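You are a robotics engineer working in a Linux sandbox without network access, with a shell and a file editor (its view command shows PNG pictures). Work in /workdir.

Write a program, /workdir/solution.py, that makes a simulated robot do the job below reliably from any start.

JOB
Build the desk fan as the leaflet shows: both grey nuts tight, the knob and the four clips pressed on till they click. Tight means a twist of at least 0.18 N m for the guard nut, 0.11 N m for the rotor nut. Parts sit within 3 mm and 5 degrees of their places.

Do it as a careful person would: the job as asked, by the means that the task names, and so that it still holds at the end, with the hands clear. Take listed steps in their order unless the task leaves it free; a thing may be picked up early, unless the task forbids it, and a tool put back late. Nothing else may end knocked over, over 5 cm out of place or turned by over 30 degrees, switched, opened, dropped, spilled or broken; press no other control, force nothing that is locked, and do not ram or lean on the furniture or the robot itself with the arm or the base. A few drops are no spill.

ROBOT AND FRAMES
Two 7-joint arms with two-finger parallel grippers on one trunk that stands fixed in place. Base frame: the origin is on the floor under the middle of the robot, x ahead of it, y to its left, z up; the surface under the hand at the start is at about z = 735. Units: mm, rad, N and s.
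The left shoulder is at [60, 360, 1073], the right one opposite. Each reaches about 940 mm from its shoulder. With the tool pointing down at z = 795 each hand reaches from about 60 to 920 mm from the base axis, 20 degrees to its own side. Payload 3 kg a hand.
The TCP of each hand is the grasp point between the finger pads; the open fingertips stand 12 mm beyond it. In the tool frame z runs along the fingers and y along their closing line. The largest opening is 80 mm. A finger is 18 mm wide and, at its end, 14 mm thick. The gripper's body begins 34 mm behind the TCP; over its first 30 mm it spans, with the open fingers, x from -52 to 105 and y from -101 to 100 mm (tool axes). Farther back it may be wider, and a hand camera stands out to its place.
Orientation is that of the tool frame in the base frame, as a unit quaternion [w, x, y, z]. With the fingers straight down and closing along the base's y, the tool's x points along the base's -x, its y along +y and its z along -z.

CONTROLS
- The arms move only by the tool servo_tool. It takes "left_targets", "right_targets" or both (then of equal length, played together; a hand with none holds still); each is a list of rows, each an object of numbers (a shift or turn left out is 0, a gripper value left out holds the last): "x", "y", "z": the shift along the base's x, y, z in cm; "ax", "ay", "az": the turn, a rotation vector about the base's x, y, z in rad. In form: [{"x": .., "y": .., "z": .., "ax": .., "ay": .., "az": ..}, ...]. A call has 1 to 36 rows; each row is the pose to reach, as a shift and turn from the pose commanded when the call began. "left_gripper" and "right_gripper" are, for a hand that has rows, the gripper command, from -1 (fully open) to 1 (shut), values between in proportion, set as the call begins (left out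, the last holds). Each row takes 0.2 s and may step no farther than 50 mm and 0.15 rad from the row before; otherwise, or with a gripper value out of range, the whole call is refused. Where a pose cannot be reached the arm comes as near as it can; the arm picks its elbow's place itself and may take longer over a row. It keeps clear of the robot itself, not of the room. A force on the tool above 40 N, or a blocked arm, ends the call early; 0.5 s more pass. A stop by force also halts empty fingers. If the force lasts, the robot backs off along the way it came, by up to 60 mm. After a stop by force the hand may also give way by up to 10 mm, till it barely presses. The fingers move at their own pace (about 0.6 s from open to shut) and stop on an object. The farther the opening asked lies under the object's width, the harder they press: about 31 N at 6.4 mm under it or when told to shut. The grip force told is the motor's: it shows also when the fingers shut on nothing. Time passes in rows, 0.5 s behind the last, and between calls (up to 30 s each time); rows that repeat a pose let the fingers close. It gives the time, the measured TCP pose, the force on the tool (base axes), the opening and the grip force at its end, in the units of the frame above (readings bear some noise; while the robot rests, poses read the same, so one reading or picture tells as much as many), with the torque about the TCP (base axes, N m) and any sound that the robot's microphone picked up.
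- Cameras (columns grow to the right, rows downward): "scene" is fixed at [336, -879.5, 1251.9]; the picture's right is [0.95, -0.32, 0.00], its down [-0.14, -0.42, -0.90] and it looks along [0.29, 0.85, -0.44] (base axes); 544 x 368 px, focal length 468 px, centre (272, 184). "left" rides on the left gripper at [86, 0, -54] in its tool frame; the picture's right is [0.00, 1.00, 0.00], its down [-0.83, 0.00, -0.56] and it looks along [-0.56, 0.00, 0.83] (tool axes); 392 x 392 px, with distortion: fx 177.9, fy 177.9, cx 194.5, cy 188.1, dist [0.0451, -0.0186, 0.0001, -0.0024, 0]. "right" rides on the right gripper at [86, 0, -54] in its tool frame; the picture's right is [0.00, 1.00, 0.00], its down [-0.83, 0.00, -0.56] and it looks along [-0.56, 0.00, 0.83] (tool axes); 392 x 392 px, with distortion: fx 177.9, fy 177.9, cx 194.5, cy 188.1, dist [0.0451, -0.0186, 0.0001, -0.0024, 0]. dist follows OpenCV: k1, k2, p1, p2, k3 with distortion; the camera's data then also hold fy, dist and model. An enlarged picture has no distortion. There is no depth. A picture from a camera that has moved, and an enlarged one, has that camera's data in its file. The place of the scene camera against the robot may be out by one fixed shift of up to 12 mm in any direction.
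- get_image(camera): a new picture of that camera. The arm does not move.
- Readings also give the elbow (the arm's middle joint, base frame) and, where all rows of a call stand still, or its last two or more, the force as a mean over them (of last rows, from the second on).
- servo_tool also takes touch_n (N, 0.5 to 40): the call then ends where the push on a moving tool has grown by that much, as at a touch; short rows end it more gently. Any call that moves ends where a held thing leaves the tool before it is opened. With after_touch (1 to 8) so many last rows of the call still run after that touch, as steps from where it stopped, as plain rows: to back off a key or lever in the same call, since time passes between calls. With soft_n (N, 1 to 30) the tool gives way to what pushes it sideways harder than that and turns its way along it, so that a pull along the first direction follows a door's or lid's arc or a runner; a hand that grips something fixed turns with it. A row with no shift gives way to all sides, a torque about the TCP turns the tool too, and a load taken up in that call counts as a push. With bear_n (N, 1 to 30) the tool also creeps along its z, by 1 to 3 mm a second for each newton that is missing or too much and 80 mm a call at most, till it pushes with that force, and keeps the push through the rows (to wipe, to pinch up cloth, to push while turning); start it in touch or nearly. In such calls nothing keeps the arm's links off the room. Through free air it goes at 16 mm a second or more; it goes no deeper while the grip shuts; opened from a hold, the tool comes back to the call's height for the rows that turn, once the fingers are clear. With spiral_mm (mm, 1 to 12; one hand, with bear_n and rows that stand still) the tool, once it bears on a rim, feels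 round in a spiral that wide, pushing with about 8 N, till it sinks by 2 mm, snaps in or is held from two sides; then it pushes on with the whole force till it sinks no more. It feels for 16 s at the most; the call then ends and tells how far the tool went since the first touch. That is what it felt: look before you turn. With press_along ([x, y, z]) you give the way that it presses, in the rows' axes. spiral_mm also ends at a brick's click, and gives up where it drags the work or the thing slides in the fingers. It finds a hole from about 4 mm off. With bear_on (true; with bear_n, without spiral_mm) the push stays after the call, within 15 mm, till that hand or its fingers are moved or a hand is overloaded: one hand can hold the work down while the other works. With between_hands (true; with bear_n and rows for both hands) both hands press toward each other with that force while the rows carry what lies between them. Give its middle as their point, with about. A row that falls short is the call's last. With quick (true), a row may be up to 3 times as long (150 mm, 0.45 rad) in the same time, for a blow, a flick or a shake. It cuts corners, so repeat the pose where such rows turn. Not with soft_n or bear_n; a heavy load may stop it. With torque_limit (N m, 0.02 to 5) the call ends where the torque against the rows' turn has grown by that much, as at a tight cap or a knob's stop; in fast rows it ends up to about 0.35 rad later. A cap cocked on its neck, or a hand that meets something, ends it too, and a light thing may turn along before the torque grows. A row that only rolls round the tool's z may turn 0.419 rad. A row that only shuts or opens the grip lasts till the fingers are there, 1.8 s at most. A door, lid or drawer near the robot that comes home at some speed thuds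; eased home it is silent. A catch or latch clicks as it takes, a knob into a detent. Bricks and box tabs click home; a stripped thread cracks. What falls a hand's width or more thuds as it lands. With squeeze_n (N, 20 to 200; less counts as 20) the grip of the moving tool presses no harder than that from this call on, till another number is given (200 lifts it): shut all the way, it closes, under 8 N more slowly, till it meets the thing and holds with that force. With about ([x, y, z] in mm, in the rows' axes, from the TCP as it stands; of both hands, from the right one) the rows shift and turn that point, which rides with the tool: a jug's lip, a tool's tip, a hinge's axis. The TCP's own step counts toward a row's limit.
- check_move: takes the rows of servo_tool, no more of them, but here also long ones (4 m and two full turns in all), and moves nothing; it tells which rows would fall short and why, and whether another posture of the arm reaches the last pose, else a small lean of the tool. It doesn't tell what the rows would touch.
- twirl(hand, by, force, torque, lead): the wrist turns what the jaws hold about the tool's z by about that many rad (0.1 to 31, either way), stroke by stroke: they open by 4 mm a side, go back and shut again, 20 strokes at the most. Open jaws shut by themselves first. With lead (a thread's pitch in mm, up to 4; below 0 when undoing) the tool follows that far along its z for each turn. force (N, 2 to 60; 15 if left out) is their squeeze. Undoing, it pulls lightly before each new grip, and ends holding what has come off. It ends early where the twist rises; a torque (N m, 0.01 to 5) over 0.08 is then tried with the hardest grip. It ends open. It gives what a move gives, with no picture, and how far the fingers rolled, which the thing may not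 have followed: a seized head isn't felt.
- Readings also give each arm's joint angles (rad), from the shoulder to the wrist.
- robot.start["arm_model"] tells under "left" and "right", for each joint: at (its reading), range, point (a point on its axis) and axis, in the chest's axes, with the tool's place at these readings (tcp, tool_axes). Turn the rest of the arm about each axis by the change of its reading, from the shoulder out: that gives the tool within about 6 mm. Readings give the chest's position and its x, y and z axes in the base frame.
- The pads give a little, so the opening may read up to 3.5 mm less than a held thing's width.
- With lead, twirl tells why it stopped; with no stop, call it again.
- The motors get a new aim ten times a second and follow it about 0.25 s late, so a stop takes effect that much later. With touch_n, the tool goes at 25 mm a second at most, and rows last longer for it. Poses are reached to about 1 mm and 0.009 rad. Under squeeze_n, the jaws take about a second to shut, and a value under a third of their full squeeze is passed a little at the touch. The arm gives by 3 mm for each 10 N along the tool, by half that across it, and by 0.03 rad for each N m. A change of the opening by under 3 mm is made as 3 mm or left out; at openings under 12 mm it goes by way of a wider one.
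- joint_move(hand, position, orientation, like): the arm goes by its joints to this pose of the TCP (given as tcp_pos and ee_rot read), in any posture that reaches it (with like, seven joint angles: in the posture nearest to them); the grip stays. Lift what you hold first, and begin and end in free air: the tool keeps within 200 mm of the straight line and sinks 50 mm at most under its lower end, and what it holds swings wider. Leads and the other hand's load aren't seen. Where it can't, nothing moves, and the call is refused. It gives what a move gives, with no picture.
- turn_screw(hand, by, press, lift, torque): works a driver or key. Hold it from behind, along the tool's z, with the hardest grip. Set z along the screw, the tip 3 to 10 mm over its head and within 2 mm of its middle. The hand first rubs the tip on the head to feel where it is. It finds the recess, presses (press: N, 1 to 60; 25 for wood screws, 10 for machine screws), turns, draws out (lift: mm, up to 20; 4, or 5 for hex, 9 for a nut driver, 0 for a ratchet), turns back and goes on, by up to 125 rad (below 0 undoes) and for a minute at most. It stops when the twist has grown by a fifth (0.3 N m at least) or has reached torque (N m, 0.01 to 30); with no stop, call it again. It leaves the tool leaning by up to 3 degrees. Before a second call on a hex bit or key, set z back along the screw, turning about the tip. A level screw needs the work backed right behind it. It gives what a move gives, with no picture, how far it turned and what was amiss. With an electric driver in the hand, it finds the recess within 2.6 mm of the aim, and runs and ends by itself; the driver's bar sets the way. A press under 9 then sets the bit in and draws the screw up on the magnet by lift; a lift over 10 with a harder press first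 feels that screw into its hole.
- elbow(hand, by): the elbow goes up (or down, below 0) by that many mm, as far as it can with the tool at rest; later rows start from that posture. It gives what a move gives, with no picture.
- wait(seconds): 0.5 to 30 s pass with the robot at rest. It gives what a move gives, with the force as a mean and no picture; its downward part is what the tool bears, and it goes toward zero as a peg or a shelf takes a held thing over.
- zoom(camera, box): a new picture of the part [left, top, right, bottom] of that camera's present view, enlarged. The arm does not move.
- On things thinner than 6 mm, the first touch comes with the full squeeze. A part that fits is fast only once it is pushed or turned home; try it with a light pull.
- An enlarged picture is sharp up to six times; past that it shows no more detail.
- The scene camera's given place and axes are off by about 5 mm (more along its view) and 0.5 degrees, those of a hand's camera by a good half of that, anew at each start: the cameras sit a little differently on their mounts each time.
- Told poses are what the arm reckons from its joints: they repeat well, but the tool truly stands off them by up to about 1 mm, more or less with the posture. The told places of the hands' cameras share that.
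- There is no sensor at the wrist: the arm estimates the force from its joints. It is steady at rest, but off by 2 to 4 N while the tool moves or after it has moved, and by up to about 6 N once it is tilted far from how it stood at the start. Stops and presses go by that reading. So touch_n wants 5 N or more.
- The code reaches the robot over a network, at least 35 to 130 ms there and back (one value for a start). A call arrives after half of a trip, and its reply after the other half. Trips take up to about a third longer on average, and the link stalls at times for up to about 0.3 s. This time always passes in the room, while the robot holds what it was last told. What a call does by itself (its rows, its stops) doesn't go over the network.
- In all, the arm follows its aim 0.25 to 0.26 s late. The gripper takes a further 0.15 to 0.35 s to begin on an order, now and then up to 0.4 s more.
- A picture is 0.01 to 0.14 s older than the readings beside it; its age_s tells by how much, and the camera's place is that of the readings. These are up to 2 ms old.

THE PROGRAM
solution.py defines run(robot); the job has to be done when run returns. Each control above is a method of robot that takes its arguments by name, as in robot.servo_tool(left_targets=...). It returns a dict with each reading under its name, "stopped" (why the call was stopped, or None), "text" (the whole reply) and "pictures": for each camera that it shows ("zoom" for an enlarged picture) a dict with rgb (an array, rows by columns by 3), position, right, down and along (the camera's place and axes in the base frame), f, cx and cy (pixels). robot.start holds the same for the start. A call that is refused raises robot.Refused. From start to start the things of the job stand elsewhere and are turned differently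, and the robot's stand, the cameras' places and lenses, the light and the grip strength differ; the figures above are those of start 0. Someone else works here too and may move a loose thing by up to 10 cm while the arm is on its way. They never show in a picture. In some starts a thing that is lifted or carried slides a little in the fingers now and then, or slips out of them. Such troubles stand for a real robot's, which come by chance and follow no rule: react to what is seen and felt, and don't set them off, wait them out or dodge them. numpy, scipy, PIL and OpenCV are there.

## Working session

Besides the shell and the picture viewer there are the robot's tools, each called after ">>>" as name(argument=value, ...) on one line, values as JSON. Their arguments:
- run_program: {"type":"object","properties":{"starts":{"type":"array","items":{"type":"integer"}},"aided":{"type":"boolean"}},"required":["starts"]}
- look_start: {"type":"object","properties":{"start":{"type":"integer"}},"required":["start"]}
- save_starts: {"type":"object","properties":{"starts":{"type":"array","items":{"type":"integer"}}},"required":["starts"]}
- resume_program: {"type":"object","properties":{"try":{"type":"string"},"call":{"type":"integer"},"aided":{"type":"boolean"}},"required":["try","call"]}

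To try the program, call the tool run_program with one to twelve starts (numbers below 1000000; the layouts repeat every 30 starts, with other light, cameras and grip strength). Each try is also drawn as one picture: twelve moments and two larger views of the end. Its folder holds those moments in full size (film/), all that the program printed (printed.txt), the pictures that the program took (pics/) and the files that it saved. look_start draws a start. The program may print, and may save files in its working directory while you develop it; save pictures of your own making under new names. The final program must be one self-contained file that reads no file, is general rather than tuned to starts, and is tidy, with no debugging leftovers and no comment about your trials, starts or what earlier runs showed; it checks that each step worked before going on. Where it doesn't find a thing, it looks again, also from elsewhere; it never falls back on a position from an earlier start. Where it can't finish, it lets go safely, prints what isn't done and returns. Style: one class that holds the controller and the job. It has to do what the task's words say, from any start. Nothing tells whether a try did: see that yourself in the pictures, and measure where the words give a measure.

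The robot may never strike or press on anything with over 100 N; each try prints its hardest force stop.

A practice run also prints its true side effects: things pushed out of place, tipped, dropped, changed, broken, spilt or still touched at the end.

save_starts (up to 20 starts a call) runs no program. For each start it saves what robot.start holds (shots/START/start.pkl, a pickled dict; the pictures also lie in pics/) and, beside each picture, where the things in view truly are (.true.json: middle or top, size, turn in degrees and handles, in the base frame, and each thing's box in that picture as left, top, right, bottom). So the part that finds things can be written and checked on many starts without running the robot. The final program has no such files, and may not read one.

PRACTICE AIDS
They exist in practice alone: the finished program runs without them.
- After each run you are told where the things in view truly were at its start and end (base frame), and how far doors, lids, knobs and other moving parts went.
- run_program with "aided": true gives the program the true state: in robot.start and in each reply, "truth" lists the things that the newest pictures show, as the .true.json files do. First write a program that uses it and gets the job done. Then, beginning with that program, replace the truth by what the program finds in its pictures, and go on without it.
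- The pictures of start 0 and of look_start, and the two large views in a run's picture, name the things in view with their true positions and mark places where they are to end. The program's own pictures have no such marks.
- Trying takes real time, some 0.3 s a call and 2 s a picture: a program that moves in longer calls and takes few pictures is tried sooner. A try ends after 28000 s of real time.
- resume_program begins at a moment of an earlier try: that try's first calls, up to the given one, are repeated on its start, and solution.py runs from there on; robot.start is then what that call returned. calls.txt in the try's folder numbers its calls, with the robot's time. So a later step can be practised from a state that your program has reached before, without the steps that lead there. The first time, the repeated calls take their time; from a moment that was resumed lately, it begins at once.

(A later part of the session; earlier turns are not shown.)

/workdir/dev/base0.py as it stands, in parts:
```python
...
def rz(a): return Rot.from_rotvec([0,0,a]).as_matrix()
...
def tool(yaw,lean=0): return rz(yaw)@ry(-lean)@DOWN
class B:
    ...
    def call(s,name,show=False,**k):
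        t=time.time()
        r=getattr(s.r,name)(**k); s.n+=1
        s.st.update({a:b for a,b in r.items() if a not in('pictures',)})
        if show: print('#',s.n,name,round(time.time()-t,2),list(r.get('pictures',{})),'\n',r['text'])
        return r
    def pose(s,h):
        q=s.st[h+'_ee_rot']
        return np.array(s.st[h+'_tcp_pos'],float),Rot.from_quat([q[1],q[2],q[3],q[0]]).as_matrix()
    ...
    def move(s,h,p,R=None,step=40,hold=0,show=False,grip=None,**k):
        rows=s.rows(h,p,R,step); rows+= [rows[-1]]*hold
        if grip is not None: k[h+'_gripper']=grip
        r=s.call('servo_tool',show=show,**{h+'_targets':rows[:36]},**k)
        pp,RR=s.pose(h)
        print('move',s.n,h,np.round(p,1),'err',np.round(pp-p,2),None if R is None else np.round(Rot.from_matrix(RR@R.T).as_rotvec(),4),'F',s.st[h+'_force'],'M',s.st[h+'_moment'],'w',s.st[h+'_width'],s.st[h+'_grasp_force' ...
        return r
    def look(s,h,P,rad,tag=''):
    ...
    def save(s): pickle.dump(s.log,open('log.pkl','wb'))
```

```bash
cd /workdir; R=runs/004_start0; ls $R; head -c 6500 $R/printed.txt; cat > tools/showlog.py <<'EOF'
import sys,pickle,argparse
from PIL import Image, ImageDraw
a=argparse.ArgumentParser();a.add_argument('log');a.add_argument('out');a.add_argument('-t',default='');a.add_argument('-i',default='');a.add_argument('-c',type=int,default=4);a.add_argument('-s',type=float,default=1)
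a=a.parse_args()
L=pickle.load(open(a.log,'rb'))
idx=[i for i,l in enumerate(L) if any(l['tag'].startswith(t) for t in a.t.split(','))]
if a.i: idx=eval('list(%s)'%a.i)
ims=[Image.fromarray(L[i]['pic']['rgb']) for i in idx]
ims=[i.resize((int(i.width*a.s),int(i.height*a.s)),Image.LANCZOS) for i in ims]
w=max(i.width for i in ims);h=max(i.height for i in ims)
M=Image.new('RGB',(w*a.c,h*((len(ims)+a.c-1)//a.c)));d=ImageDraw.Draw(M)
for k,i in enumerate(ims):
    M.paste(i,((k%a.c)*w,(k//a.c)*h));d.text(((k%a.c)*w+3,(k//a.c)*h+3),f"{idx[k]} {L[idx[k]]['tag']}",fill=(255,255,0))
M.save(a.out)
EOF
python3 tools/showlog.py $R/log.pkl v/a.png -t head,pin;  python3 tools/showlog.py $R/log.pkl v/b.png -t finger,base
```

```text
calls.txt
film
film.png
log.pkl
pics
printed.txt
solution.py
['Refused', '__class__', '__copy__', '__deepcopy__', '__delattr__', '__dict__', '__dir__', '__doc__', '__eq__', '__firstlineno__', '__format__', '__ge__', '__getattr__', '__getattribute__', '__getstate__', '__gt__', '__hash__', '__init__', '__init_subclass__', '__le__', '__lt__', '__module__', '__ne__', '__new__', '__reduce__', '__reduce_ex__', '__repr__', '__setattr__', '__sizeof__', '__static_attributes__', '__str__', '__subclasshook__', '__weakref__', '_answer', '_n', 'start']
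# 1 servo_tool 1.45 [] 
 t: 2.4
left_tcp_pos: [449.6, 400.3, 1050.0]
left_ee_rot: [0.0, 0.0, 1.0, -0.002]
left_force: [-1.7, -1.3, -0.2]
left_moment: [0.18, -0.05, -0.05]
left_width: 80.0
left_grasp_force: 0.1
left_joint angles: [0.12, -0.466, -0.215, 2.59, -0.11, 1.009, -0.016]
left_elbow: [-7.0, 386.2, 1391.9]
right_tcp_pos: [521.9, -360.0, 1069.5]
right_ee_rot: [0.0, 0.0, 1.0, 0.0]
right_force: [-0.9, -0.7, 1.2]
right_moment: [-0.08, -0.08, 0.2]
right_width: 80.0
right_grasp_force: 0.1
right_joint angles: [-0.012, -0.253, 0.012, 2.353, 0.003, 1.042, -0.002]
right_elbow: [61.1, -359.0, 1399.9]
left joints allow a turn about the tool's z of: [4.363, -2.967]
chest position: [0.2, -0.1, 1073.0]
chest axes: [[1.0, 0.0001, -0.0001], [-0.0001, 1.0, 0.0001], [0.0001, -0.0001, 1.0]]
move 1 left [ 450  400 1050] err [-0.4  0.3  0. ] [-0.004  0.     0.   ] F [-1.7, -1.3, -0.2] M [0.18, -0.05, -0.05] w 80.0 0.1 None t 2.4
# 2 servo_tool 1.81 [] 
 t: 4.7
left_tcp_pos: [449.9, 399.8, 1050.0]
left_ee_rot: [0.0, 0.0, 1.0, 0.0]
left_force: [-2.0, -1.1, 0.3]
left_moment: [0.14, -0.09, 0.01]
left_width: 80.0
left_grasp_force: 0.0
left_joint angles: [0.12, -0.464, -0.213, 2.59, -0.112, 1.011, -0.01]
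left_elbow: [-7.0, 386.2, 1391.9]
right_tcp_pos: [520.4, -200.9, 1020.5]
right_ee_rot: [0.0, 0.0, 1.0, 0.0]
right_force: [-1.9, -1.4, 2.6]
right_moment: [0.19, -0.33, 0.02]
right_width: 80.0
right_grasp_force: 0.1
right_joint angles: [0.124, -0.122, 0.206, 2.346, 0.031, 0.915, 0.309]
right_elbow: [99.0, -338.0, 1396.0]
right joints allow a turn about the tool's z of: [1.745, -4.014]
chest position: [0.2, 0.0, 1073.0]
chest axes: [[1.0, 0.0, 0.0], [0.0, 1.0, 0.0], [0.0, 0.0, 1.0]]
move 2 right [ 520 -200 1020] err [ 0.4 -0.9  0.5] [0. 0. 0.] F [-1.9, -1.4, 2.6] M [0.19, -0.33, 0.02] w 80.0 0.1 None t 4.7
move 3 right [ 520 -200 1020] err [-0.1  1.5 -0.3] [0. 0. 0.] F [-2.2, -0.7, 2.0] M [0.18, -0.35, 0.04] w 80.0 0.1 None t 6.8
move 4 right [ 520 -200 1020] err [-0.6 -0.1  0.2] [0. 0. 0.] F [-2.7, 0.0, 1.5] M [0.08, -0.38, -0.07] w 80.0 0.0 None t 8.2
right hand would fall short: row 3 (row 3: the arm is stretched; short by 63.0 mm and 0.0 rad; no clear posture reaches the last pose from here)
{'stopped': None, 'text': 'every row is in reach', 'every row is in reach': '', 'truth': [{'name': 'fan stand', 'centre': [539.0, -105.0, 826.0], 'size': [120.0, 160.0, 182.0], 'yaw': -73.0, 'tilt': 0, 'foot_top_z': [735.0, 917.0]}, {'name': 'bowl guard', 'centre': [483.0, 82.0, 760.0], 'size': [172.0, 172.0, 50.0], 'yaw': 89.0, 'tilt': 0, 'foot_top_z': [735.0, 785.0]}, {'name': 'shaft spacer', 'centre': [699.0, -83.0, 739.0], 'size': [18.0, 18.0, 9.0], 'yaw': -29.0, 'tilt': 0, 'foot_top_z': [735.0, 744.0]}, {'name': 'fan rotor', 'centre': [729.0, 125.0, 746.0], 'size': [134.0, 134.0, 22.0], 'yaw': -78.0, 'tilt': 0, 'foot_top_z': [735.0, 757.0]}, {'name': 'domed guard', 'centre': [505.0, -319.0, 758.0], 'size': [172.0, 172.0, 47.0], 'yaw': 63.0, 'tilt': 0, 'foot_top_z': [735.0, 782.0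]}, {'name': 'speed knob', 'centre': [764.0, -32.0, 743.0], 'size': [28.0, 28.0, 16.0], 'yaw': 39.0, 'tilt': 0, 'foot_top_z': [735.0, 751.0]}, {'name': 'guard nut', 'centre': [688.0, -374.0, 741.0], 'size': [50.0, 50.0, 11.0], 'yaw': 177.0, 'tilt': 0, 'foot_top_z': [735.0, 746.0]}, {'name': 'rotor nut', 'centre': [752.0, -335.0, 743.0], 'size': [28.0, 28.0, 17.0], 'yaw': 126.0, 'tilt': 0, 'foot_top_z': [735.0, 752.0]}, {'name': 'guard clip', 'centre': [784.0, -221.0, 744.0], 'size': [16.0, 16.0, 18.0], 'yaw': -161.0, 'tilt': 0, 'foot_top_z': [735.0, 753.0]}, {'name': 'guard clip', 'centre': [760.0, -106.0, 744.0], 'size': [16.0, 16.0, 18.0], 'yaw': -167.0, 'tilt': 0, 'foot_top_z': [735.0, 753.0]}, {'name': 'guard clip', 'centre': [659.0, -147.0, 744.0], 'size': [16.0, 16.0, 18.0], 'yaw': 16.0, 'tilt': 0, 'foot_top_z': [735.0, 753.0]}, {'name': 'guard clip', 'centre': [721.0, -448.0, 744.0], 'size': [16.0, 16.0, 18.0], 'yaw': -110.0, 'tilt': 0, 'foot_top_z': [735.0, 753.0]}, {'name': 'folded teal t-shirt', 'centre': [508.0, 470.0, 766.0], 'size': [189.0, 229.0, 21.0], 'yaw': -89.0, 'tilt': 0, 'foot_top_z': [753.0, 778.0]}, {'name': 'folded grey t-shirt', 'centre': [500.0, 462.0, 745.0], 'size': [189.0, 229.0, 21.0], 'yaw': -91.0, 'tilt': 0, 'foot_top_z': [733.0, 757.0]}, {'name': 'brush tray', 'centre': [307.0, 465.0, 744.0], 'size': [170.0, 78.0, 18.0], 'yaw': -90.0, 'tilt': 0, 'foot_top_z': [735.0, 753.0]}, {'name': 'suitcase wheel', 'centre': [550.0, -499.0, 741.0], 'size': [52.0, 52.0, 12.0], 'yaw': -90.0, 'tilt': 0, 'foot_top_z': [735.0, 747.0]}], 'pictures': {}}
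[0, 0, 392, 392] {'position': array([ 433.3, -199.7, 1074.4]), 'right': array([-4.e-04,  1.e+00, -1.e-04]), 'down': array([8.275e-01, 4.000e-04, 5.615e-01]), 'along': array([ 5.615e-01,  2.000e-04, -8.275e-01]), 'f': 176.2, 'cx': 191.5, 'cy': 186.8, 'age_s': 0.038} 0.99 times; it has an f, cx and cy of its own ['stopped', 'text', '0.99 times; it has an f, cx and cy of its own', 'truth', 'pictures']
[-20, -20, 100, 100] -20 is not a number from 0 to 392
[100.5, 100.25, 150.5, 150.25] {'position': array([ 433.3, -199.7, 1074.3]), 'right': array([-4.e-04,  1.e+00, -1.e-04]), 'down': array([8.275e-01, 4.000e-04, 5.614e-01]), 'along': array([ 5.614e-01,  2.000e-04, -8.275e-01]), 'f': 1411.4, 'cx': 734.7, 'cy': 688.2, 'age_s': 0.034} 7.93 times; it has an f, cx and cy of its own ['stopped', 'text', '7.93 times; it has an f, cx and cy of its own', 'truth', 'pictures']
[100, 100, 120, 120] {'position': array([ 433.3, -199.7, 1074.3]), 'right': array([-4.e-04,  1.e+00, -1.e-04]), 'down': array([8.275e-01, 4.000e-04, 5.614e-01]), 'along': array([ 5.614e-01,  2.000e-04, -8.275e-01]), 'f': 2651.6, 'cx': 1431.0, 'cy': 1340.4, 'age_s': 0.037} 14.91 times; it has an f, cx and cy of its own ['stopped', 'text', '14.91 times; it has an f, cx and cy of its own', 'truth', 'pictures']
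[0, 0, 60, 60] {'position': array([ 433.3, -199.7, 1074.3]), 'right': array([-4.e-04,  1.e+00, -1.e-04]), 'down': array([8.275e-01, 
```

View /workdir/v/a.png

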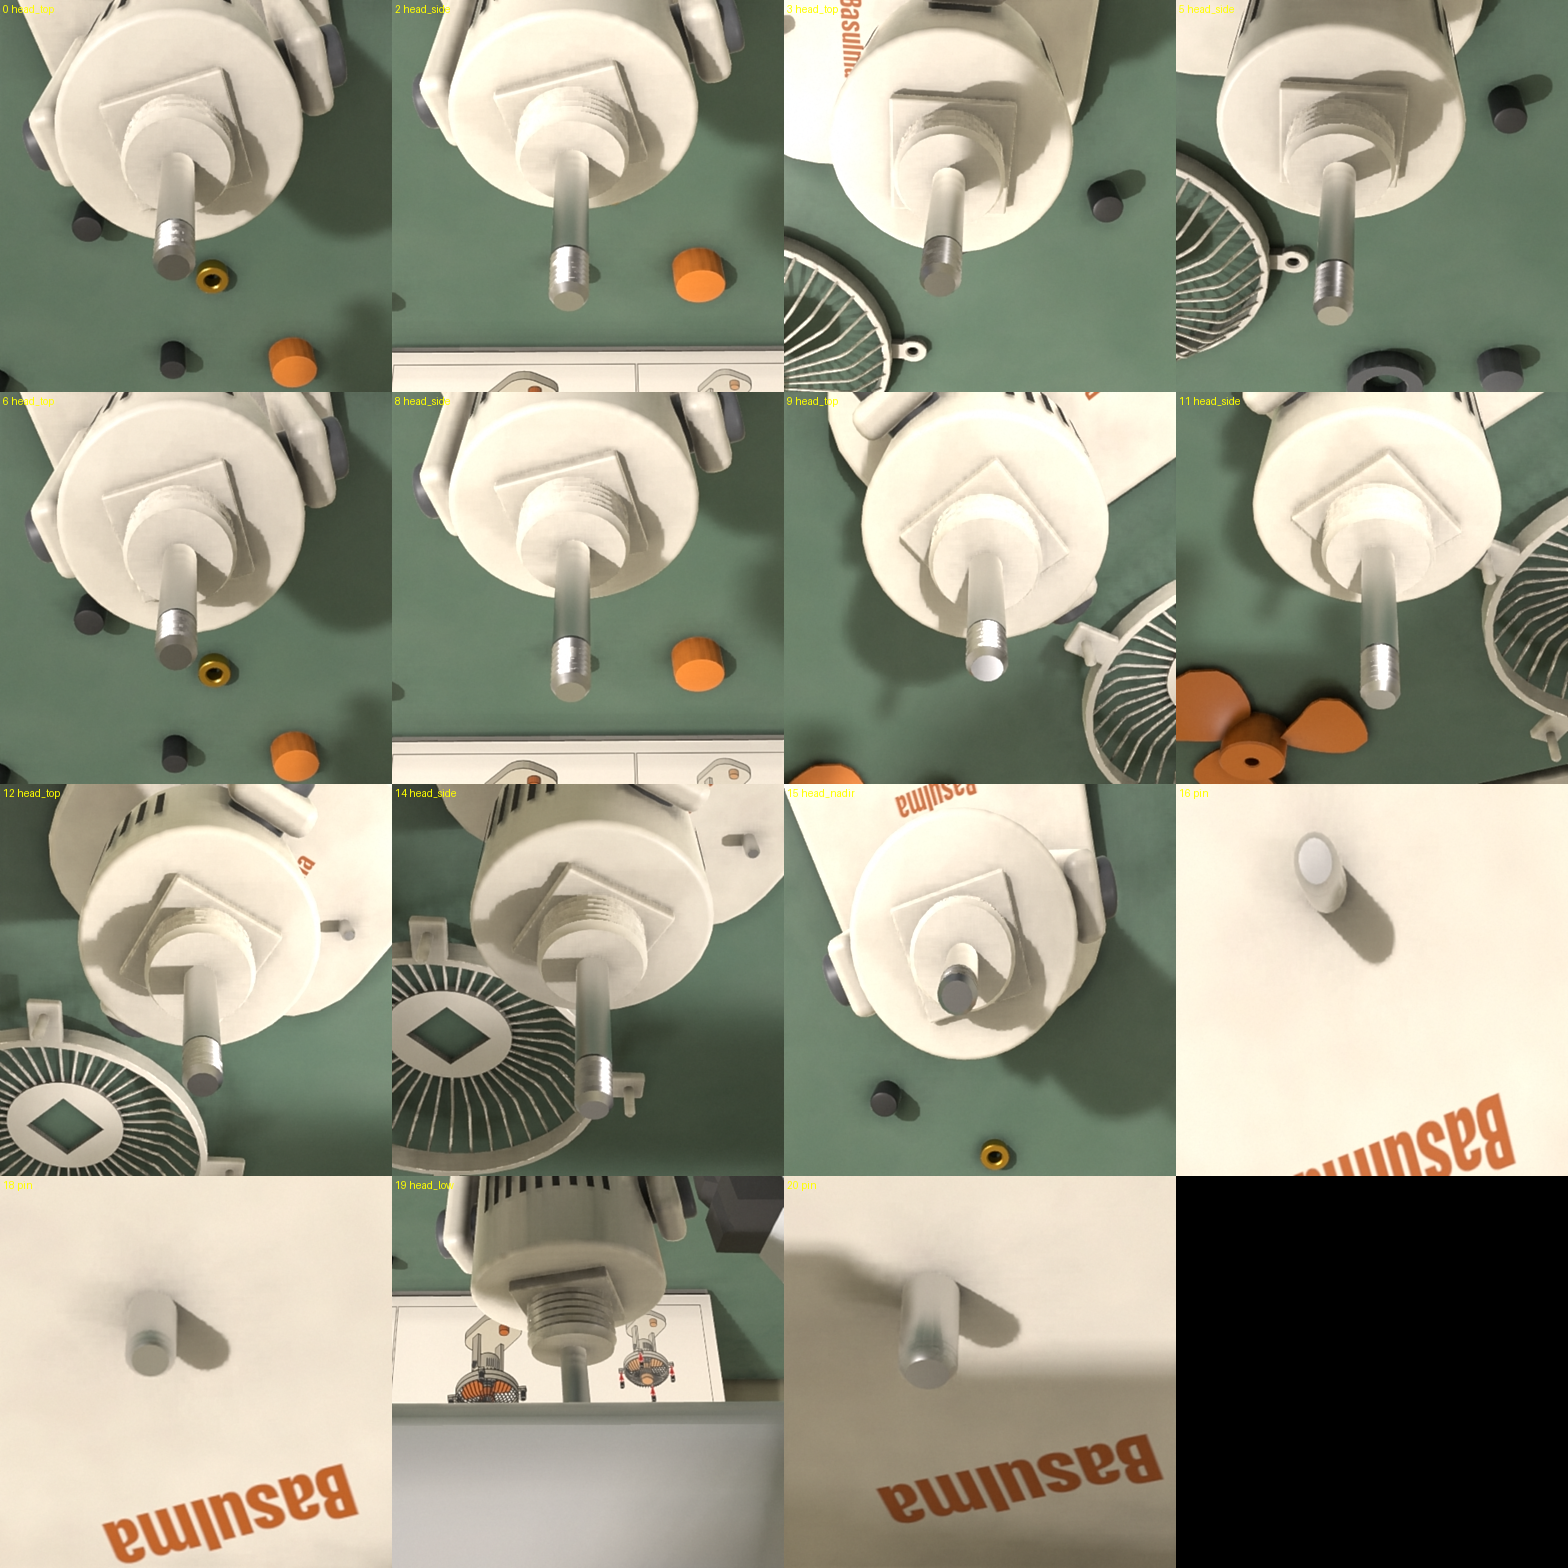

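View /workdir/v/b.png

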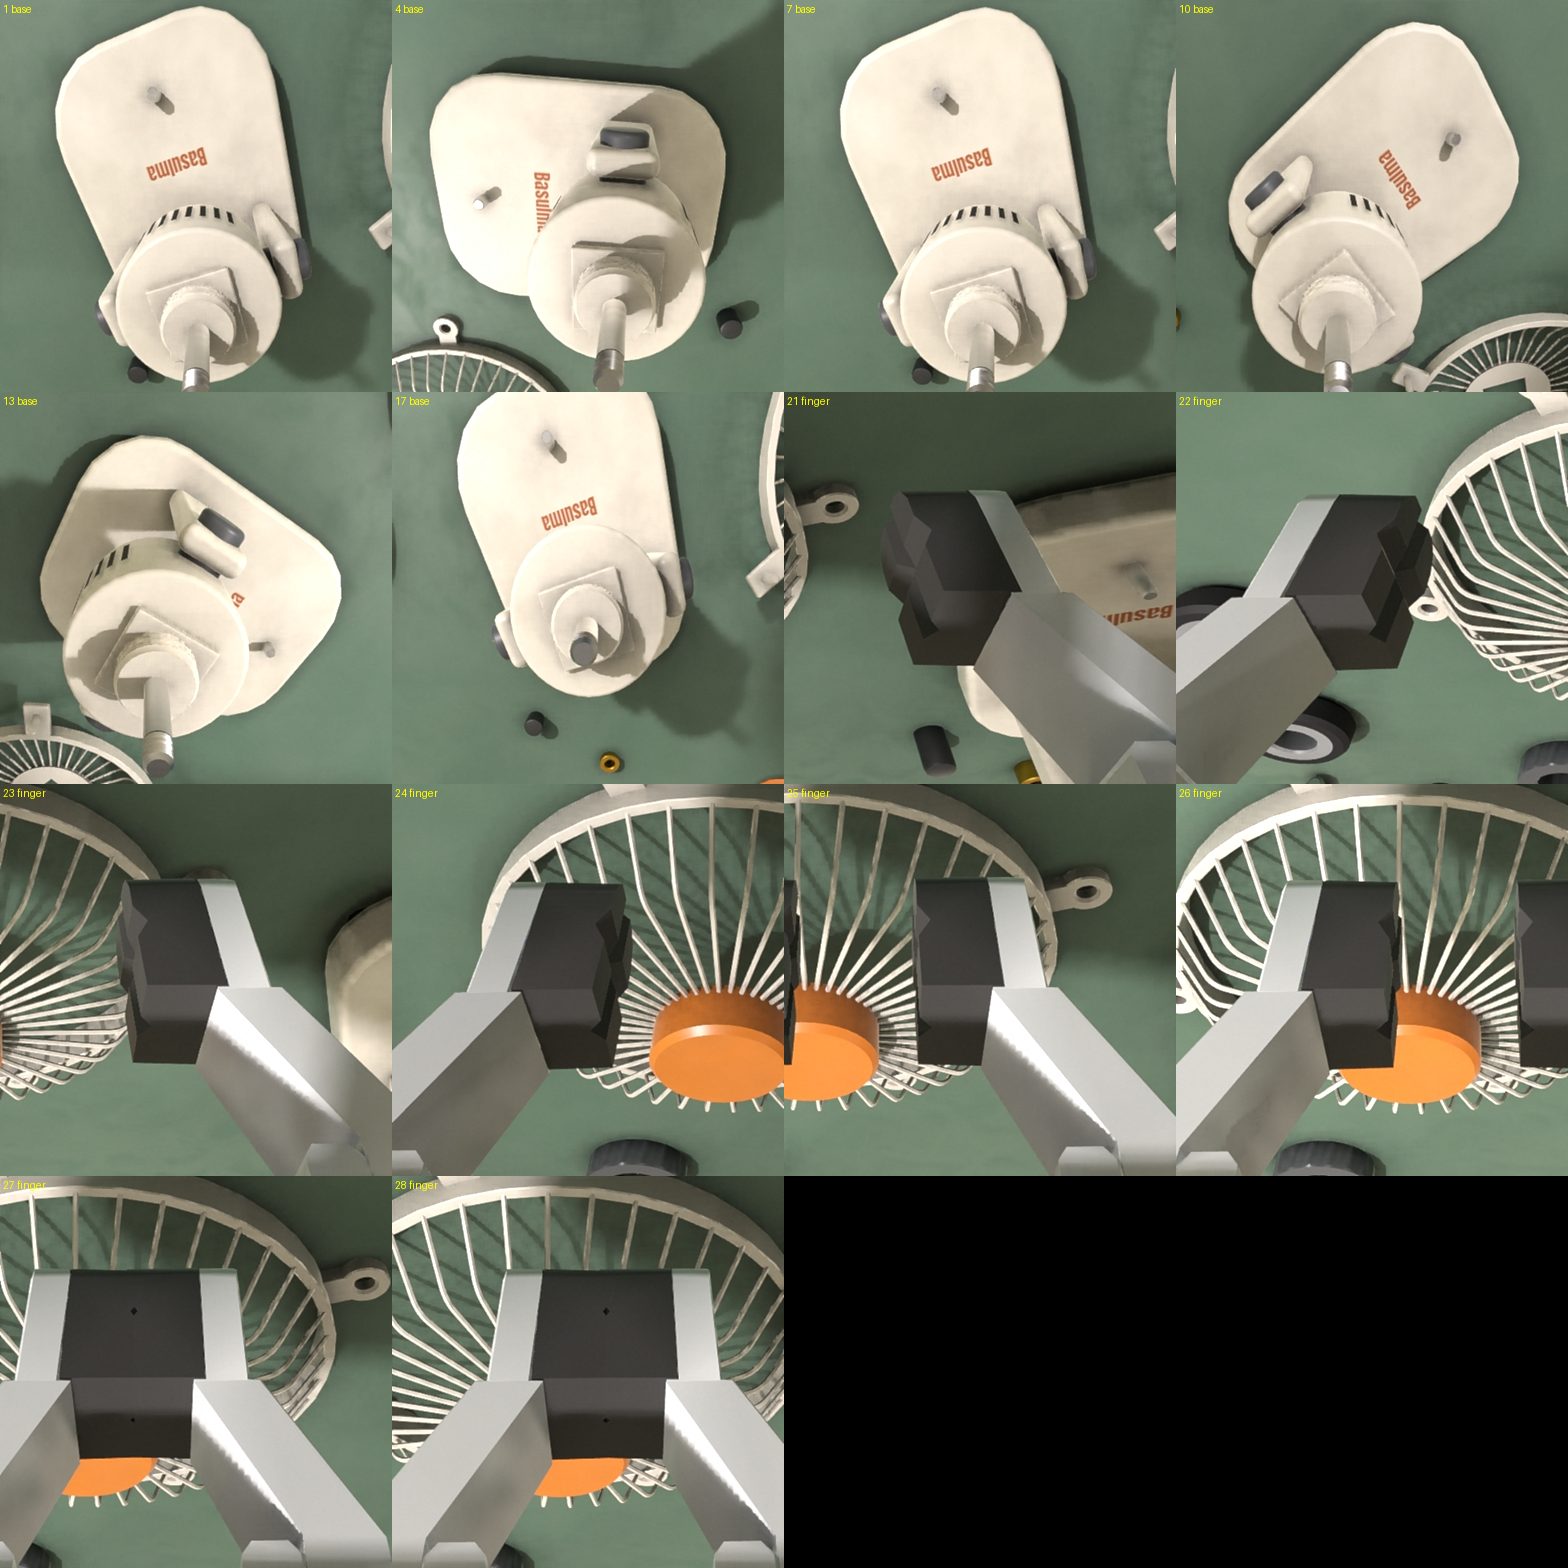

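```bash
cd /workdir; cat > dev/e2.py <<'EOF'
def run(robot):
    b=B(robot)
    # repeatability of small moves
    h='right'
    b.move(h,[520,-250,950],tool(0),hold=2)
    p0,_=b.pose(h); cmd=np.zeros(3)
    def rel(d,n=1,hold=0):
        nonlocal cmd
        rows=[dict(x=d[0]/10*k/n,y=d[1]/10*k/n,z=d[2]/10*k/n) for k in range(1,n+1)]
        b.call('servo_tool',right_targets=rows+[rows[-1]]*hold); cmd=cmd+d
        print('rel',d,n,hold,'err',np.round(b.pose(h)[0]-p0-cmd,2),b.st['right_ee_rot'],b.st['right_force'],b.st['t'])
    def wait(t):
        b.call('wait',seconds=t); print('wait err',np.round(b.pose(h)[0]-p0-cmd,2),b.st['right_ee_rot'],b.st['right_force'],b.st['t'])
    wait(.5);wait(1)
    for d in ([0,0,0],[.3,0,0],[.3,0,0],[.3,0,0],[-.3,0,0],[-.3,0,0],[0,.5,0],[0,.5,0],[0,-.5,0],[0,-1,0],[0,0,-10],[0,0,-10],[0,0,10]):
        rel(d)
    wait(.5)
    rel([80,0,0],2);wait(.5);wait(.5)
    rel([-80,0,0],2);wait(.5);wait(.5)
    rel([0,80,0],2);wait(.5)
    rel([0,-80,0],4);wait(.5)
    rel([0,0,-60],3);wait(.5)
    rel([0,0,60],3);wait(.5)
    # dome views
    D=np.array([505,-319,735.])
    for yaw,off,z in ((0,86,140),(0,0,100),(1.57,0,100),(-1.2,0,100),(2.8,0,100)):
        b.move(h,D+rz(yaw)@[off,0,0]+[0,0,z],tool(yaw),hold=1)
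        b.look(h,D+[0,0,15],115,'dome'); b.look(h,D+[0,0,40],35,'domehub')
        for k in range(4):
            b.look(h,D+rz(math.radians(63+45+90*k))@[97,0,5],20,'eye')
    b.move(h,D+[0,0,130],tool(1.4)); b.move(h,D+[0,0,130],tool(0))
    for name,P,r in (('gnut',[688,-374,741],33),('rnut',[752,-335,743],22),('clip',[721,-448,744],17),('spacer',[699,-83,739],17),('knob',[764,-32,743],22)):
        P=np.array(P,float)
        b.move(h,[P[0],P[1]-(100 if name=='spacer' else 0),1000],tool(0))
        yaw=0 if P[1]<-200 else 1.57
        for off,z in ((40,60),(0,25)):
            b.move(h,P+rz(yaw)@[off,0,z],tool(yaw),hold=1); b.look(h,P,r,name)
        b.move(h,[P[0],P[1],1000 if P[1]>-200 else 850],tool(yaw))
    b.move(h,[600,-400,1050],tool(0))
    h='left'
    D=np.array([483,82,735.])
    b.move(h,D+[0,0,290],tool(0))
    for yaw,off,z in ((0,86,230),(0,60,200),(-1.57,0,200),(1.2,0,230),(-2.8,0,200),(-1.57,-90,90)):
        b.move(h,D+rz(yaw)@[off,0,0]+[0,0,230],tool(yaw))
        b.move(h,D+rz(yaw)@[off,0,0]+[0,0,z],tool(yaw),hold=1)
        b.look(h,D+[0,0,25],115,'bowl'); b.look(h,D+[0,0,3],40,'bowlhole')
        for k in range(4):
            b.look(h,D+rz(math.radians(89+45+90*k))@[97,0,40],20,'peg')
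    P=np.array([729,125,746.])
    b.move(h,D+[0,90,250],tool(-1))
    b.move(h,P+[0,0,240],tool(0))
    for yaw,off,z in ((0,70,80),(0,0,40),(-1.57,0,50),(-1.57,-50,20)):
        b.move(h,P+rz(yaw)@[off,0,z],tool(yaw),hold=1); b.look(h,P,75,'rotor'); b.look(h,P,25,'rotorhub')
    b.save()
EOF
cat dev/base0.py dev/e2.py > solution.py; python3 - <<'EOF'
import pickle,numpy as np
for s in range(8):
    d=pickle.load(open(f'/workdir/shots/{s}/start.pkl','rb'))
    for h in ('left','right'):
        p=d['pictures'][h]; print(s,h,np.round(p['position']-d[h+'_tcp_pos'],1),d[h+'_ee_rot'],p['right'],p['along'],p['f'],p['cx'],p['cy'],p['dist'],np.round(np.array(d['arm_model'][h]['tcp'])+d['chest position']-d[h+'_tcp_pos'],1))
EOF
```

```text
0 left [-84.9  -0.8  54.7] [0.0, 0.0, 1.0, 0.0] [-1.e-03  1.e+00  1.e-04] [ 5.624e-01  6.000e-04 -8.269e-01] 177.9 194.5 188.1 [ 0.0451 -0.0186  0.0001 -0.0024  0.    ] [ 0.  -0.1 -0.1]
0 right [-86.2   0.4  54.3] [0.0, 0.0, 1.0, 0.0] [-5.e-04  1.e+00  1.e-04] [ 5.614e-01  4.000e-04 -8.275e-01] 177.9 194.5 188.1 [ 0.0451 -0.0186  0.0001 -0.0024  0.    ] [0.2 0.1 0.1]
1 left [-84.4  -0.9  55. ] [-0.001, -0.001, 1.0, 0.0] [-1.3e-03  1.0e+00  7.0e-04] [ 0.5623  0.0013 -0.8269] 177.9 194.5 188.1 [ 0.0451 -0.0186  0.0001 -0.0024  0.    ] [ 0.  -0.2  0. ]
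1 right [-86.    0.5  54. ] [0.0, 0.001, 1.0, 0.0] [1.1e-03 1.0e+00 5.0e-04] [ 5.630e-01 -1.000e-04 -8.264e-01] 177.9 194.5 188.1 [ 0.0451 -0.0186  0.0001 -0.0024  0.    ] [0.2 0.  0. ]
2 left [-84.6  -0.7  55. ] [0.0, 0.0, 1.0, 0.0] [6.0e-04 1.0e+00 1.2e-03] [ 5.619e-01  7.000e-04 -8.272e-01] 177.9 194.5 188.1 [ 0.0451 -0.0186  0.0001 -0.0024  0.    ] [0.2 0.1 0. ]
2 right [-86.4   0.5  54.1] [0.0, 0.0, 1.0, 0.0] [1.e-04 1.e+00 9.e-04] [ 5.621e-01  7.000e-04 -8.271e-01] 177.9 194.5 188.1 [ 0.0451 -0.0186  0.0001 -0.0024  0.    ] [-0.1  0.2  0. ]
3 left [-84.8  -0.6  55. ] [0.0, 0.0, 1.0, 0.0] [ 0.0012  1.     -0.0016] [ 0.563  -0.0021 -0.8264] 177.9 194.5 188.1 [ 0.0451 -0.0186  0.0001 -0.0024  0.    ] [-0.2  0.   0. ]
3 right [-86.1   0.7  54.2] [-0.001, 0.001, 1.0, 0.0] [ 0.0034  1.     -0.0024] [ 0.5612 -0.0038 -0.8277] 177.9 194.5 188.1 [ 0.0451 -0.0186  0.0001 -0.0024  0.    ] [0.1 0.2 0.1]
4 left [-84.7  -0.3  54.9] [0.0, 0.0, 1.0, 0.0] [1.2e-03 1.0e+00 7.0e-04] [ 5.633e-01 -1.000e-04 -8.263e-01] 177.9 194.5 188.1 [ 0.0451 -0.0186  0.0001 -0.0024  0.    ] [0.  0.2 0.2]
4 right [-85.9   0.3  53.9] [-0.001, 0.001, 1.0, 0.0] [1.9e-03 1.0e+00 9.0e-04] [ 5.617e-01 -3.000e-04 -8.273e-01] 177.9 194.5 188.1 [ 0.0451 -0.0186  0.0001 -0.0024  0.    ] [0.3 0.1 0.1]
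5 left [-84.8  -0.6  54.5] [0.0, 0.0, 1.0, 0.0] [-1.0e-04  1.0e+00  2.2e-03] [ 0.5625  0.0019 -0.8268] 177.9 194.5 188.1 [ 0.0451 -0.0186  0.0001 -0.0024  0.    ] [ 0.1  0.1 -0.1]
5 right [-86.1   0.4  53.9] [0.0, 0.0, 1.0, 0.0] [7.0e-04 1.0e+00 2.3e-03] [ 0.5614  0.0015 -0.8275] 177.9 194.5 188.1 [ 0.0451 -0.0186  0.0001 -0.0024  0.    ] [ 0.3 -0.1 -0.1]
6 left [-84.7  -0.7  54.8] [0.0, 0.0, 1.0, 0.0] [-0.001   1.     -0.0016] [ 5.631e-01 -7.000e-04 -8.263e-01] 177.9 194.5 188.1 [ 0.0451 -0.0186  0.0001 -0.0024  0.    ] [-0.1 -0.1  0. ]
6 right [-86.1   0.5  54. ] [0.0, 0.0, 1.0, 0.0] [-2.e-04  1.e+00 -9.e-04] [ 5.619e-01 -7.000e-04 -8.271e-01] 177.9 194.5 188.1 [ 0.0451 -0.0186  0.0001 -0.0024  0.    ] [-0.2  0.2  0.1]
7 left [-84.7  -0.8  54.6] [0.001, 0.0, 1.0, -0.001] [-6.e-04  1.e+00 -4.e-04] [ 5.652e-01  1.000e-04 -8.250e-01] 177.9 194.5 188.1 [ 0.0451 -0.0186  0.0001 -0.0024  0.    ] [ 0.1 -0.1  0.1]
7 right [-86.2   0.1  54.2] [0.0, 0.0, 1.0, 0.0] [-2.0e-04  1.0e+00  1.1e-03] [ 0.564   0.0009 -0.8258] 177.9 194.5 188.1 [ 0.0451 -0.0186  0.0001 -0.0024  0.    ] [ 0.  -0.1  0.1]
```

>>> run_program(starts=[0])

```text
start 0: the program ran to its end; ended at 136 s after 162 calls; force stops 0; side effects: none; picture: runs/005_start0/film.png
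truly, at the start (base frame, mm): fan stand middle [539.0, -105.0, 826.0], turned -73.0 degrees; bowl guard middle [483.0, 82.0, 760.0], turned 89.0 degrees; shaft spacer middle [699.0, -83.0, 739.0], turned -29.0 degrees; fan rotor middle [729.0, 125.0, 746.0], turned -78.0 degrees; domed guard middle [505.0, -319.0, 758.0], turned 63.0 degrees; speed knob middle [764.0, -32.0, 743.0], turned 39.0 degrees; guard nut middle [688.0, -374.0, 741.0], turned 177.0 degrees; rotor nut middle [752.0, -335.0, 743.0], turned 126.0 degrees; guard clip middle [784.0, -221.0, 744.0], turned -161.0 degrees; guard clip middle [760.0, -106.0, 744.0], turned -167.0 degrees; guard clip middle [659.0, -147.0, 744.0], turned 16.0 degrees; guard clip middle [721.0, -448.0, 744.0], turned -110.0 degrees; suitcase wheel middle [550.0, -499.0, 741.0], turned -90.0 degrees; suitcase wheel middle [636.0, -499.0, 741.0], turned -90.0 degrees; suitcase wheel middle [550.0, -585.0, 741.0], turned -90.0 degrees; suitcase wheel middle [636.0, -585.0, 741.0], turned -90.0 degrees
truly, at the end (base frame, mm): fan stand middle [539.0, -105.0, 826.0], turned -73.0 degrees; bowl guard middle [483.0, 82.0, 760.0], turned 89.0 degrees; shaft spacer middle [699.0, -83.0, 739.0], turned -29.0 degrees; fan rotor middle [729.0, 125.0, 746.0], turned -78.0 degrees; domed guard middle [505.0, -319.0, 758.0], turned 63.0 degrees; speed knob middle [764.0, -32.0, 743.0], turned 39.0 degrees; guard nut middle [688.0, -374.0, 741.0], turned 177.0 degrees; rotor nut middle [752.0, -335.0, 743.0], turned 126.0 degrees; guard clip middle [784.0, -221.0, 744.0], turned -161.0 degrees; guard clip middle [760.0, -106.0, 744.0], turned -167.0 degrees; guard clip middle [659.0, -147.0, 744.0], turned 16.0 degrees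; guard clip middle [721.0, -448.0, 744.0], turned -110.0 degrees; suitcase wheel middle [636.0, -499.0, 741.0], turned -90.0 degrees; suitcase wheel middle [550.0, -499.0, 741.0], turned -90.0 degrees; castor leg middle [744.0, -509.0, 741.0], turned -94.0 degrees; suitcase wheel middle [636.0, -585.0, 741.0], turned -90.0 degrees
. 935.] err [ 0.5  1.  30. ] [-0.0045  0.0014 -1.1275] F [-0.8, -0.7, 1.1] M [0.07, -0.09, 0.1] w 80.0 0.0 None t 120.3
look 134 bowl [114, 56, 276, 218] 434.6 194.1 317.8 0.024
look 135 bowlhole [168, 106, 221, 159] 1319.3 195.6 605.5 0.037
look 136 peg [174, 176, 214, 216] 1746.7 200.6 118.5 0.05
look 137 peg [244, 121, 284, 161] 1758.1 -486.2 657.8 0.03
look 138 peg [173, 29, 219, 75] 1540.4 181.4 1351.3 0.043
look 139 peg [105, 119, 145, 159] 1758.1 873.4 675.7 0.026
move 140 left [482.9 172.  965. ] err [  0.57 -87.4   -0.2 ] [-5.4000e-03 -1.8000e-03 -2.3575e+00] F [-0.1, -0.3, 1.0] M [0.11, -0.09, 0.03] w 80.0 0.0 None t 121.5
move 141 left [482.9 172.  825. ] err [  0.97 -86.3  139.8 ] [-5.4000e-03 -1.8000e-03 -2.3486e+00] F [-1.0, -0.4, 0.8] M [0.14, -0.15, 0.08] w 80.0 0.1 None t 122.3
look 142 bowl [115, 55, 278, 218] 431.8 190.6 318.2 0.031
look 143 bowlhole [169, 105, 223, 158] 1294.0 184.9 604.5 0.024
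look 144 peg [174, 175, 214, 215] 1743.0 200.6 128.3 0.027
look 145 peg [246, 121, 286, 161] 1758.1 -505.8 657.8 0.04
look 146 peg [176, 27, 222, 73] 1540.4 156.0 1368.2 0.043
look 147 peg [106, 118, 146, 158] 1758.1 864.0 685.9 0.047
move 148 left [483. 172. 985.] err [  0.5 -84.9 -20.2] [-0.011  -0.0141 -2.9193] F [-0.6, 0.5, 0.3] M [0.06, -0.07, 0.15] w 80.0 0.1 None t 123.5
move 149 left [729. 125. 986.] err [0.5 0.4 0.3] [-0.004 -0.004  0.   ] F [-1.8, -0.7, 0.5] M [0.08, 0.01, 0.04] w 80.0 0.1 None t 128.0
move 150 left [799. 125. 826.] err [-0.6 -0.3 -0.1] [0.    0.    0.004] F [-0.5, -1.1, 0.4] M [0.12, -0.01, 0.13] w 80.0 0.1 None t 129.8
look 151 rotor [71, 0, 320, 221] 285.2 193.4 317.1 0.036
look 152 rotorhub [154, 54, 237, 138] 845.0 190.8 626.6 0.039
move 153 left [729. 125. 786.] err [-0.2 -0.2 -0.3] [ 0.    -0.002  0.004] F [-0.7, -1.8, -0.8] M [0.15, 0.0, 0.12] w 80.0 0.0 None t 131.4
look 154 rotor [88, 107, 302, 321] 330.5 194.2 149.6 0.024
look 155 rotorhub [159, 179, 230, 250] 983.9 195.4 50.9 0.027
move 156 left [729. 125. 796.] err [ 0.7  0.6 -0.1] [ 0.0042 -0.0014 -0.0079] F [-1.4, -1.4, -0.1] M [0.09, -0.21, 0.04] w 80.0 0.1 None t 134.9
look 157 rotor [94, 106, 293, 305] 354.9 197.0 162.3 0.046
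look 158 rotorhub [160, 173, 227, 239] 1042.2 201.4 91.6 0.025
move 159 left [729. 175. 766.] err [-0.26 -0.3   0.5 ] [ 0.0014 -0.0042  0.002 ] F [-1.3, -0.8, 0.9] M [0.06, -0.19, 0.06] w 80.0 0.1 None t 136.2
look 160 rotor [86, 171, 303, 389] 326.0 195.0 31.5 0.051
look 161 rotorhub [158, 244, 231, 316] 960.5 195.4 -293.1 0.031
```

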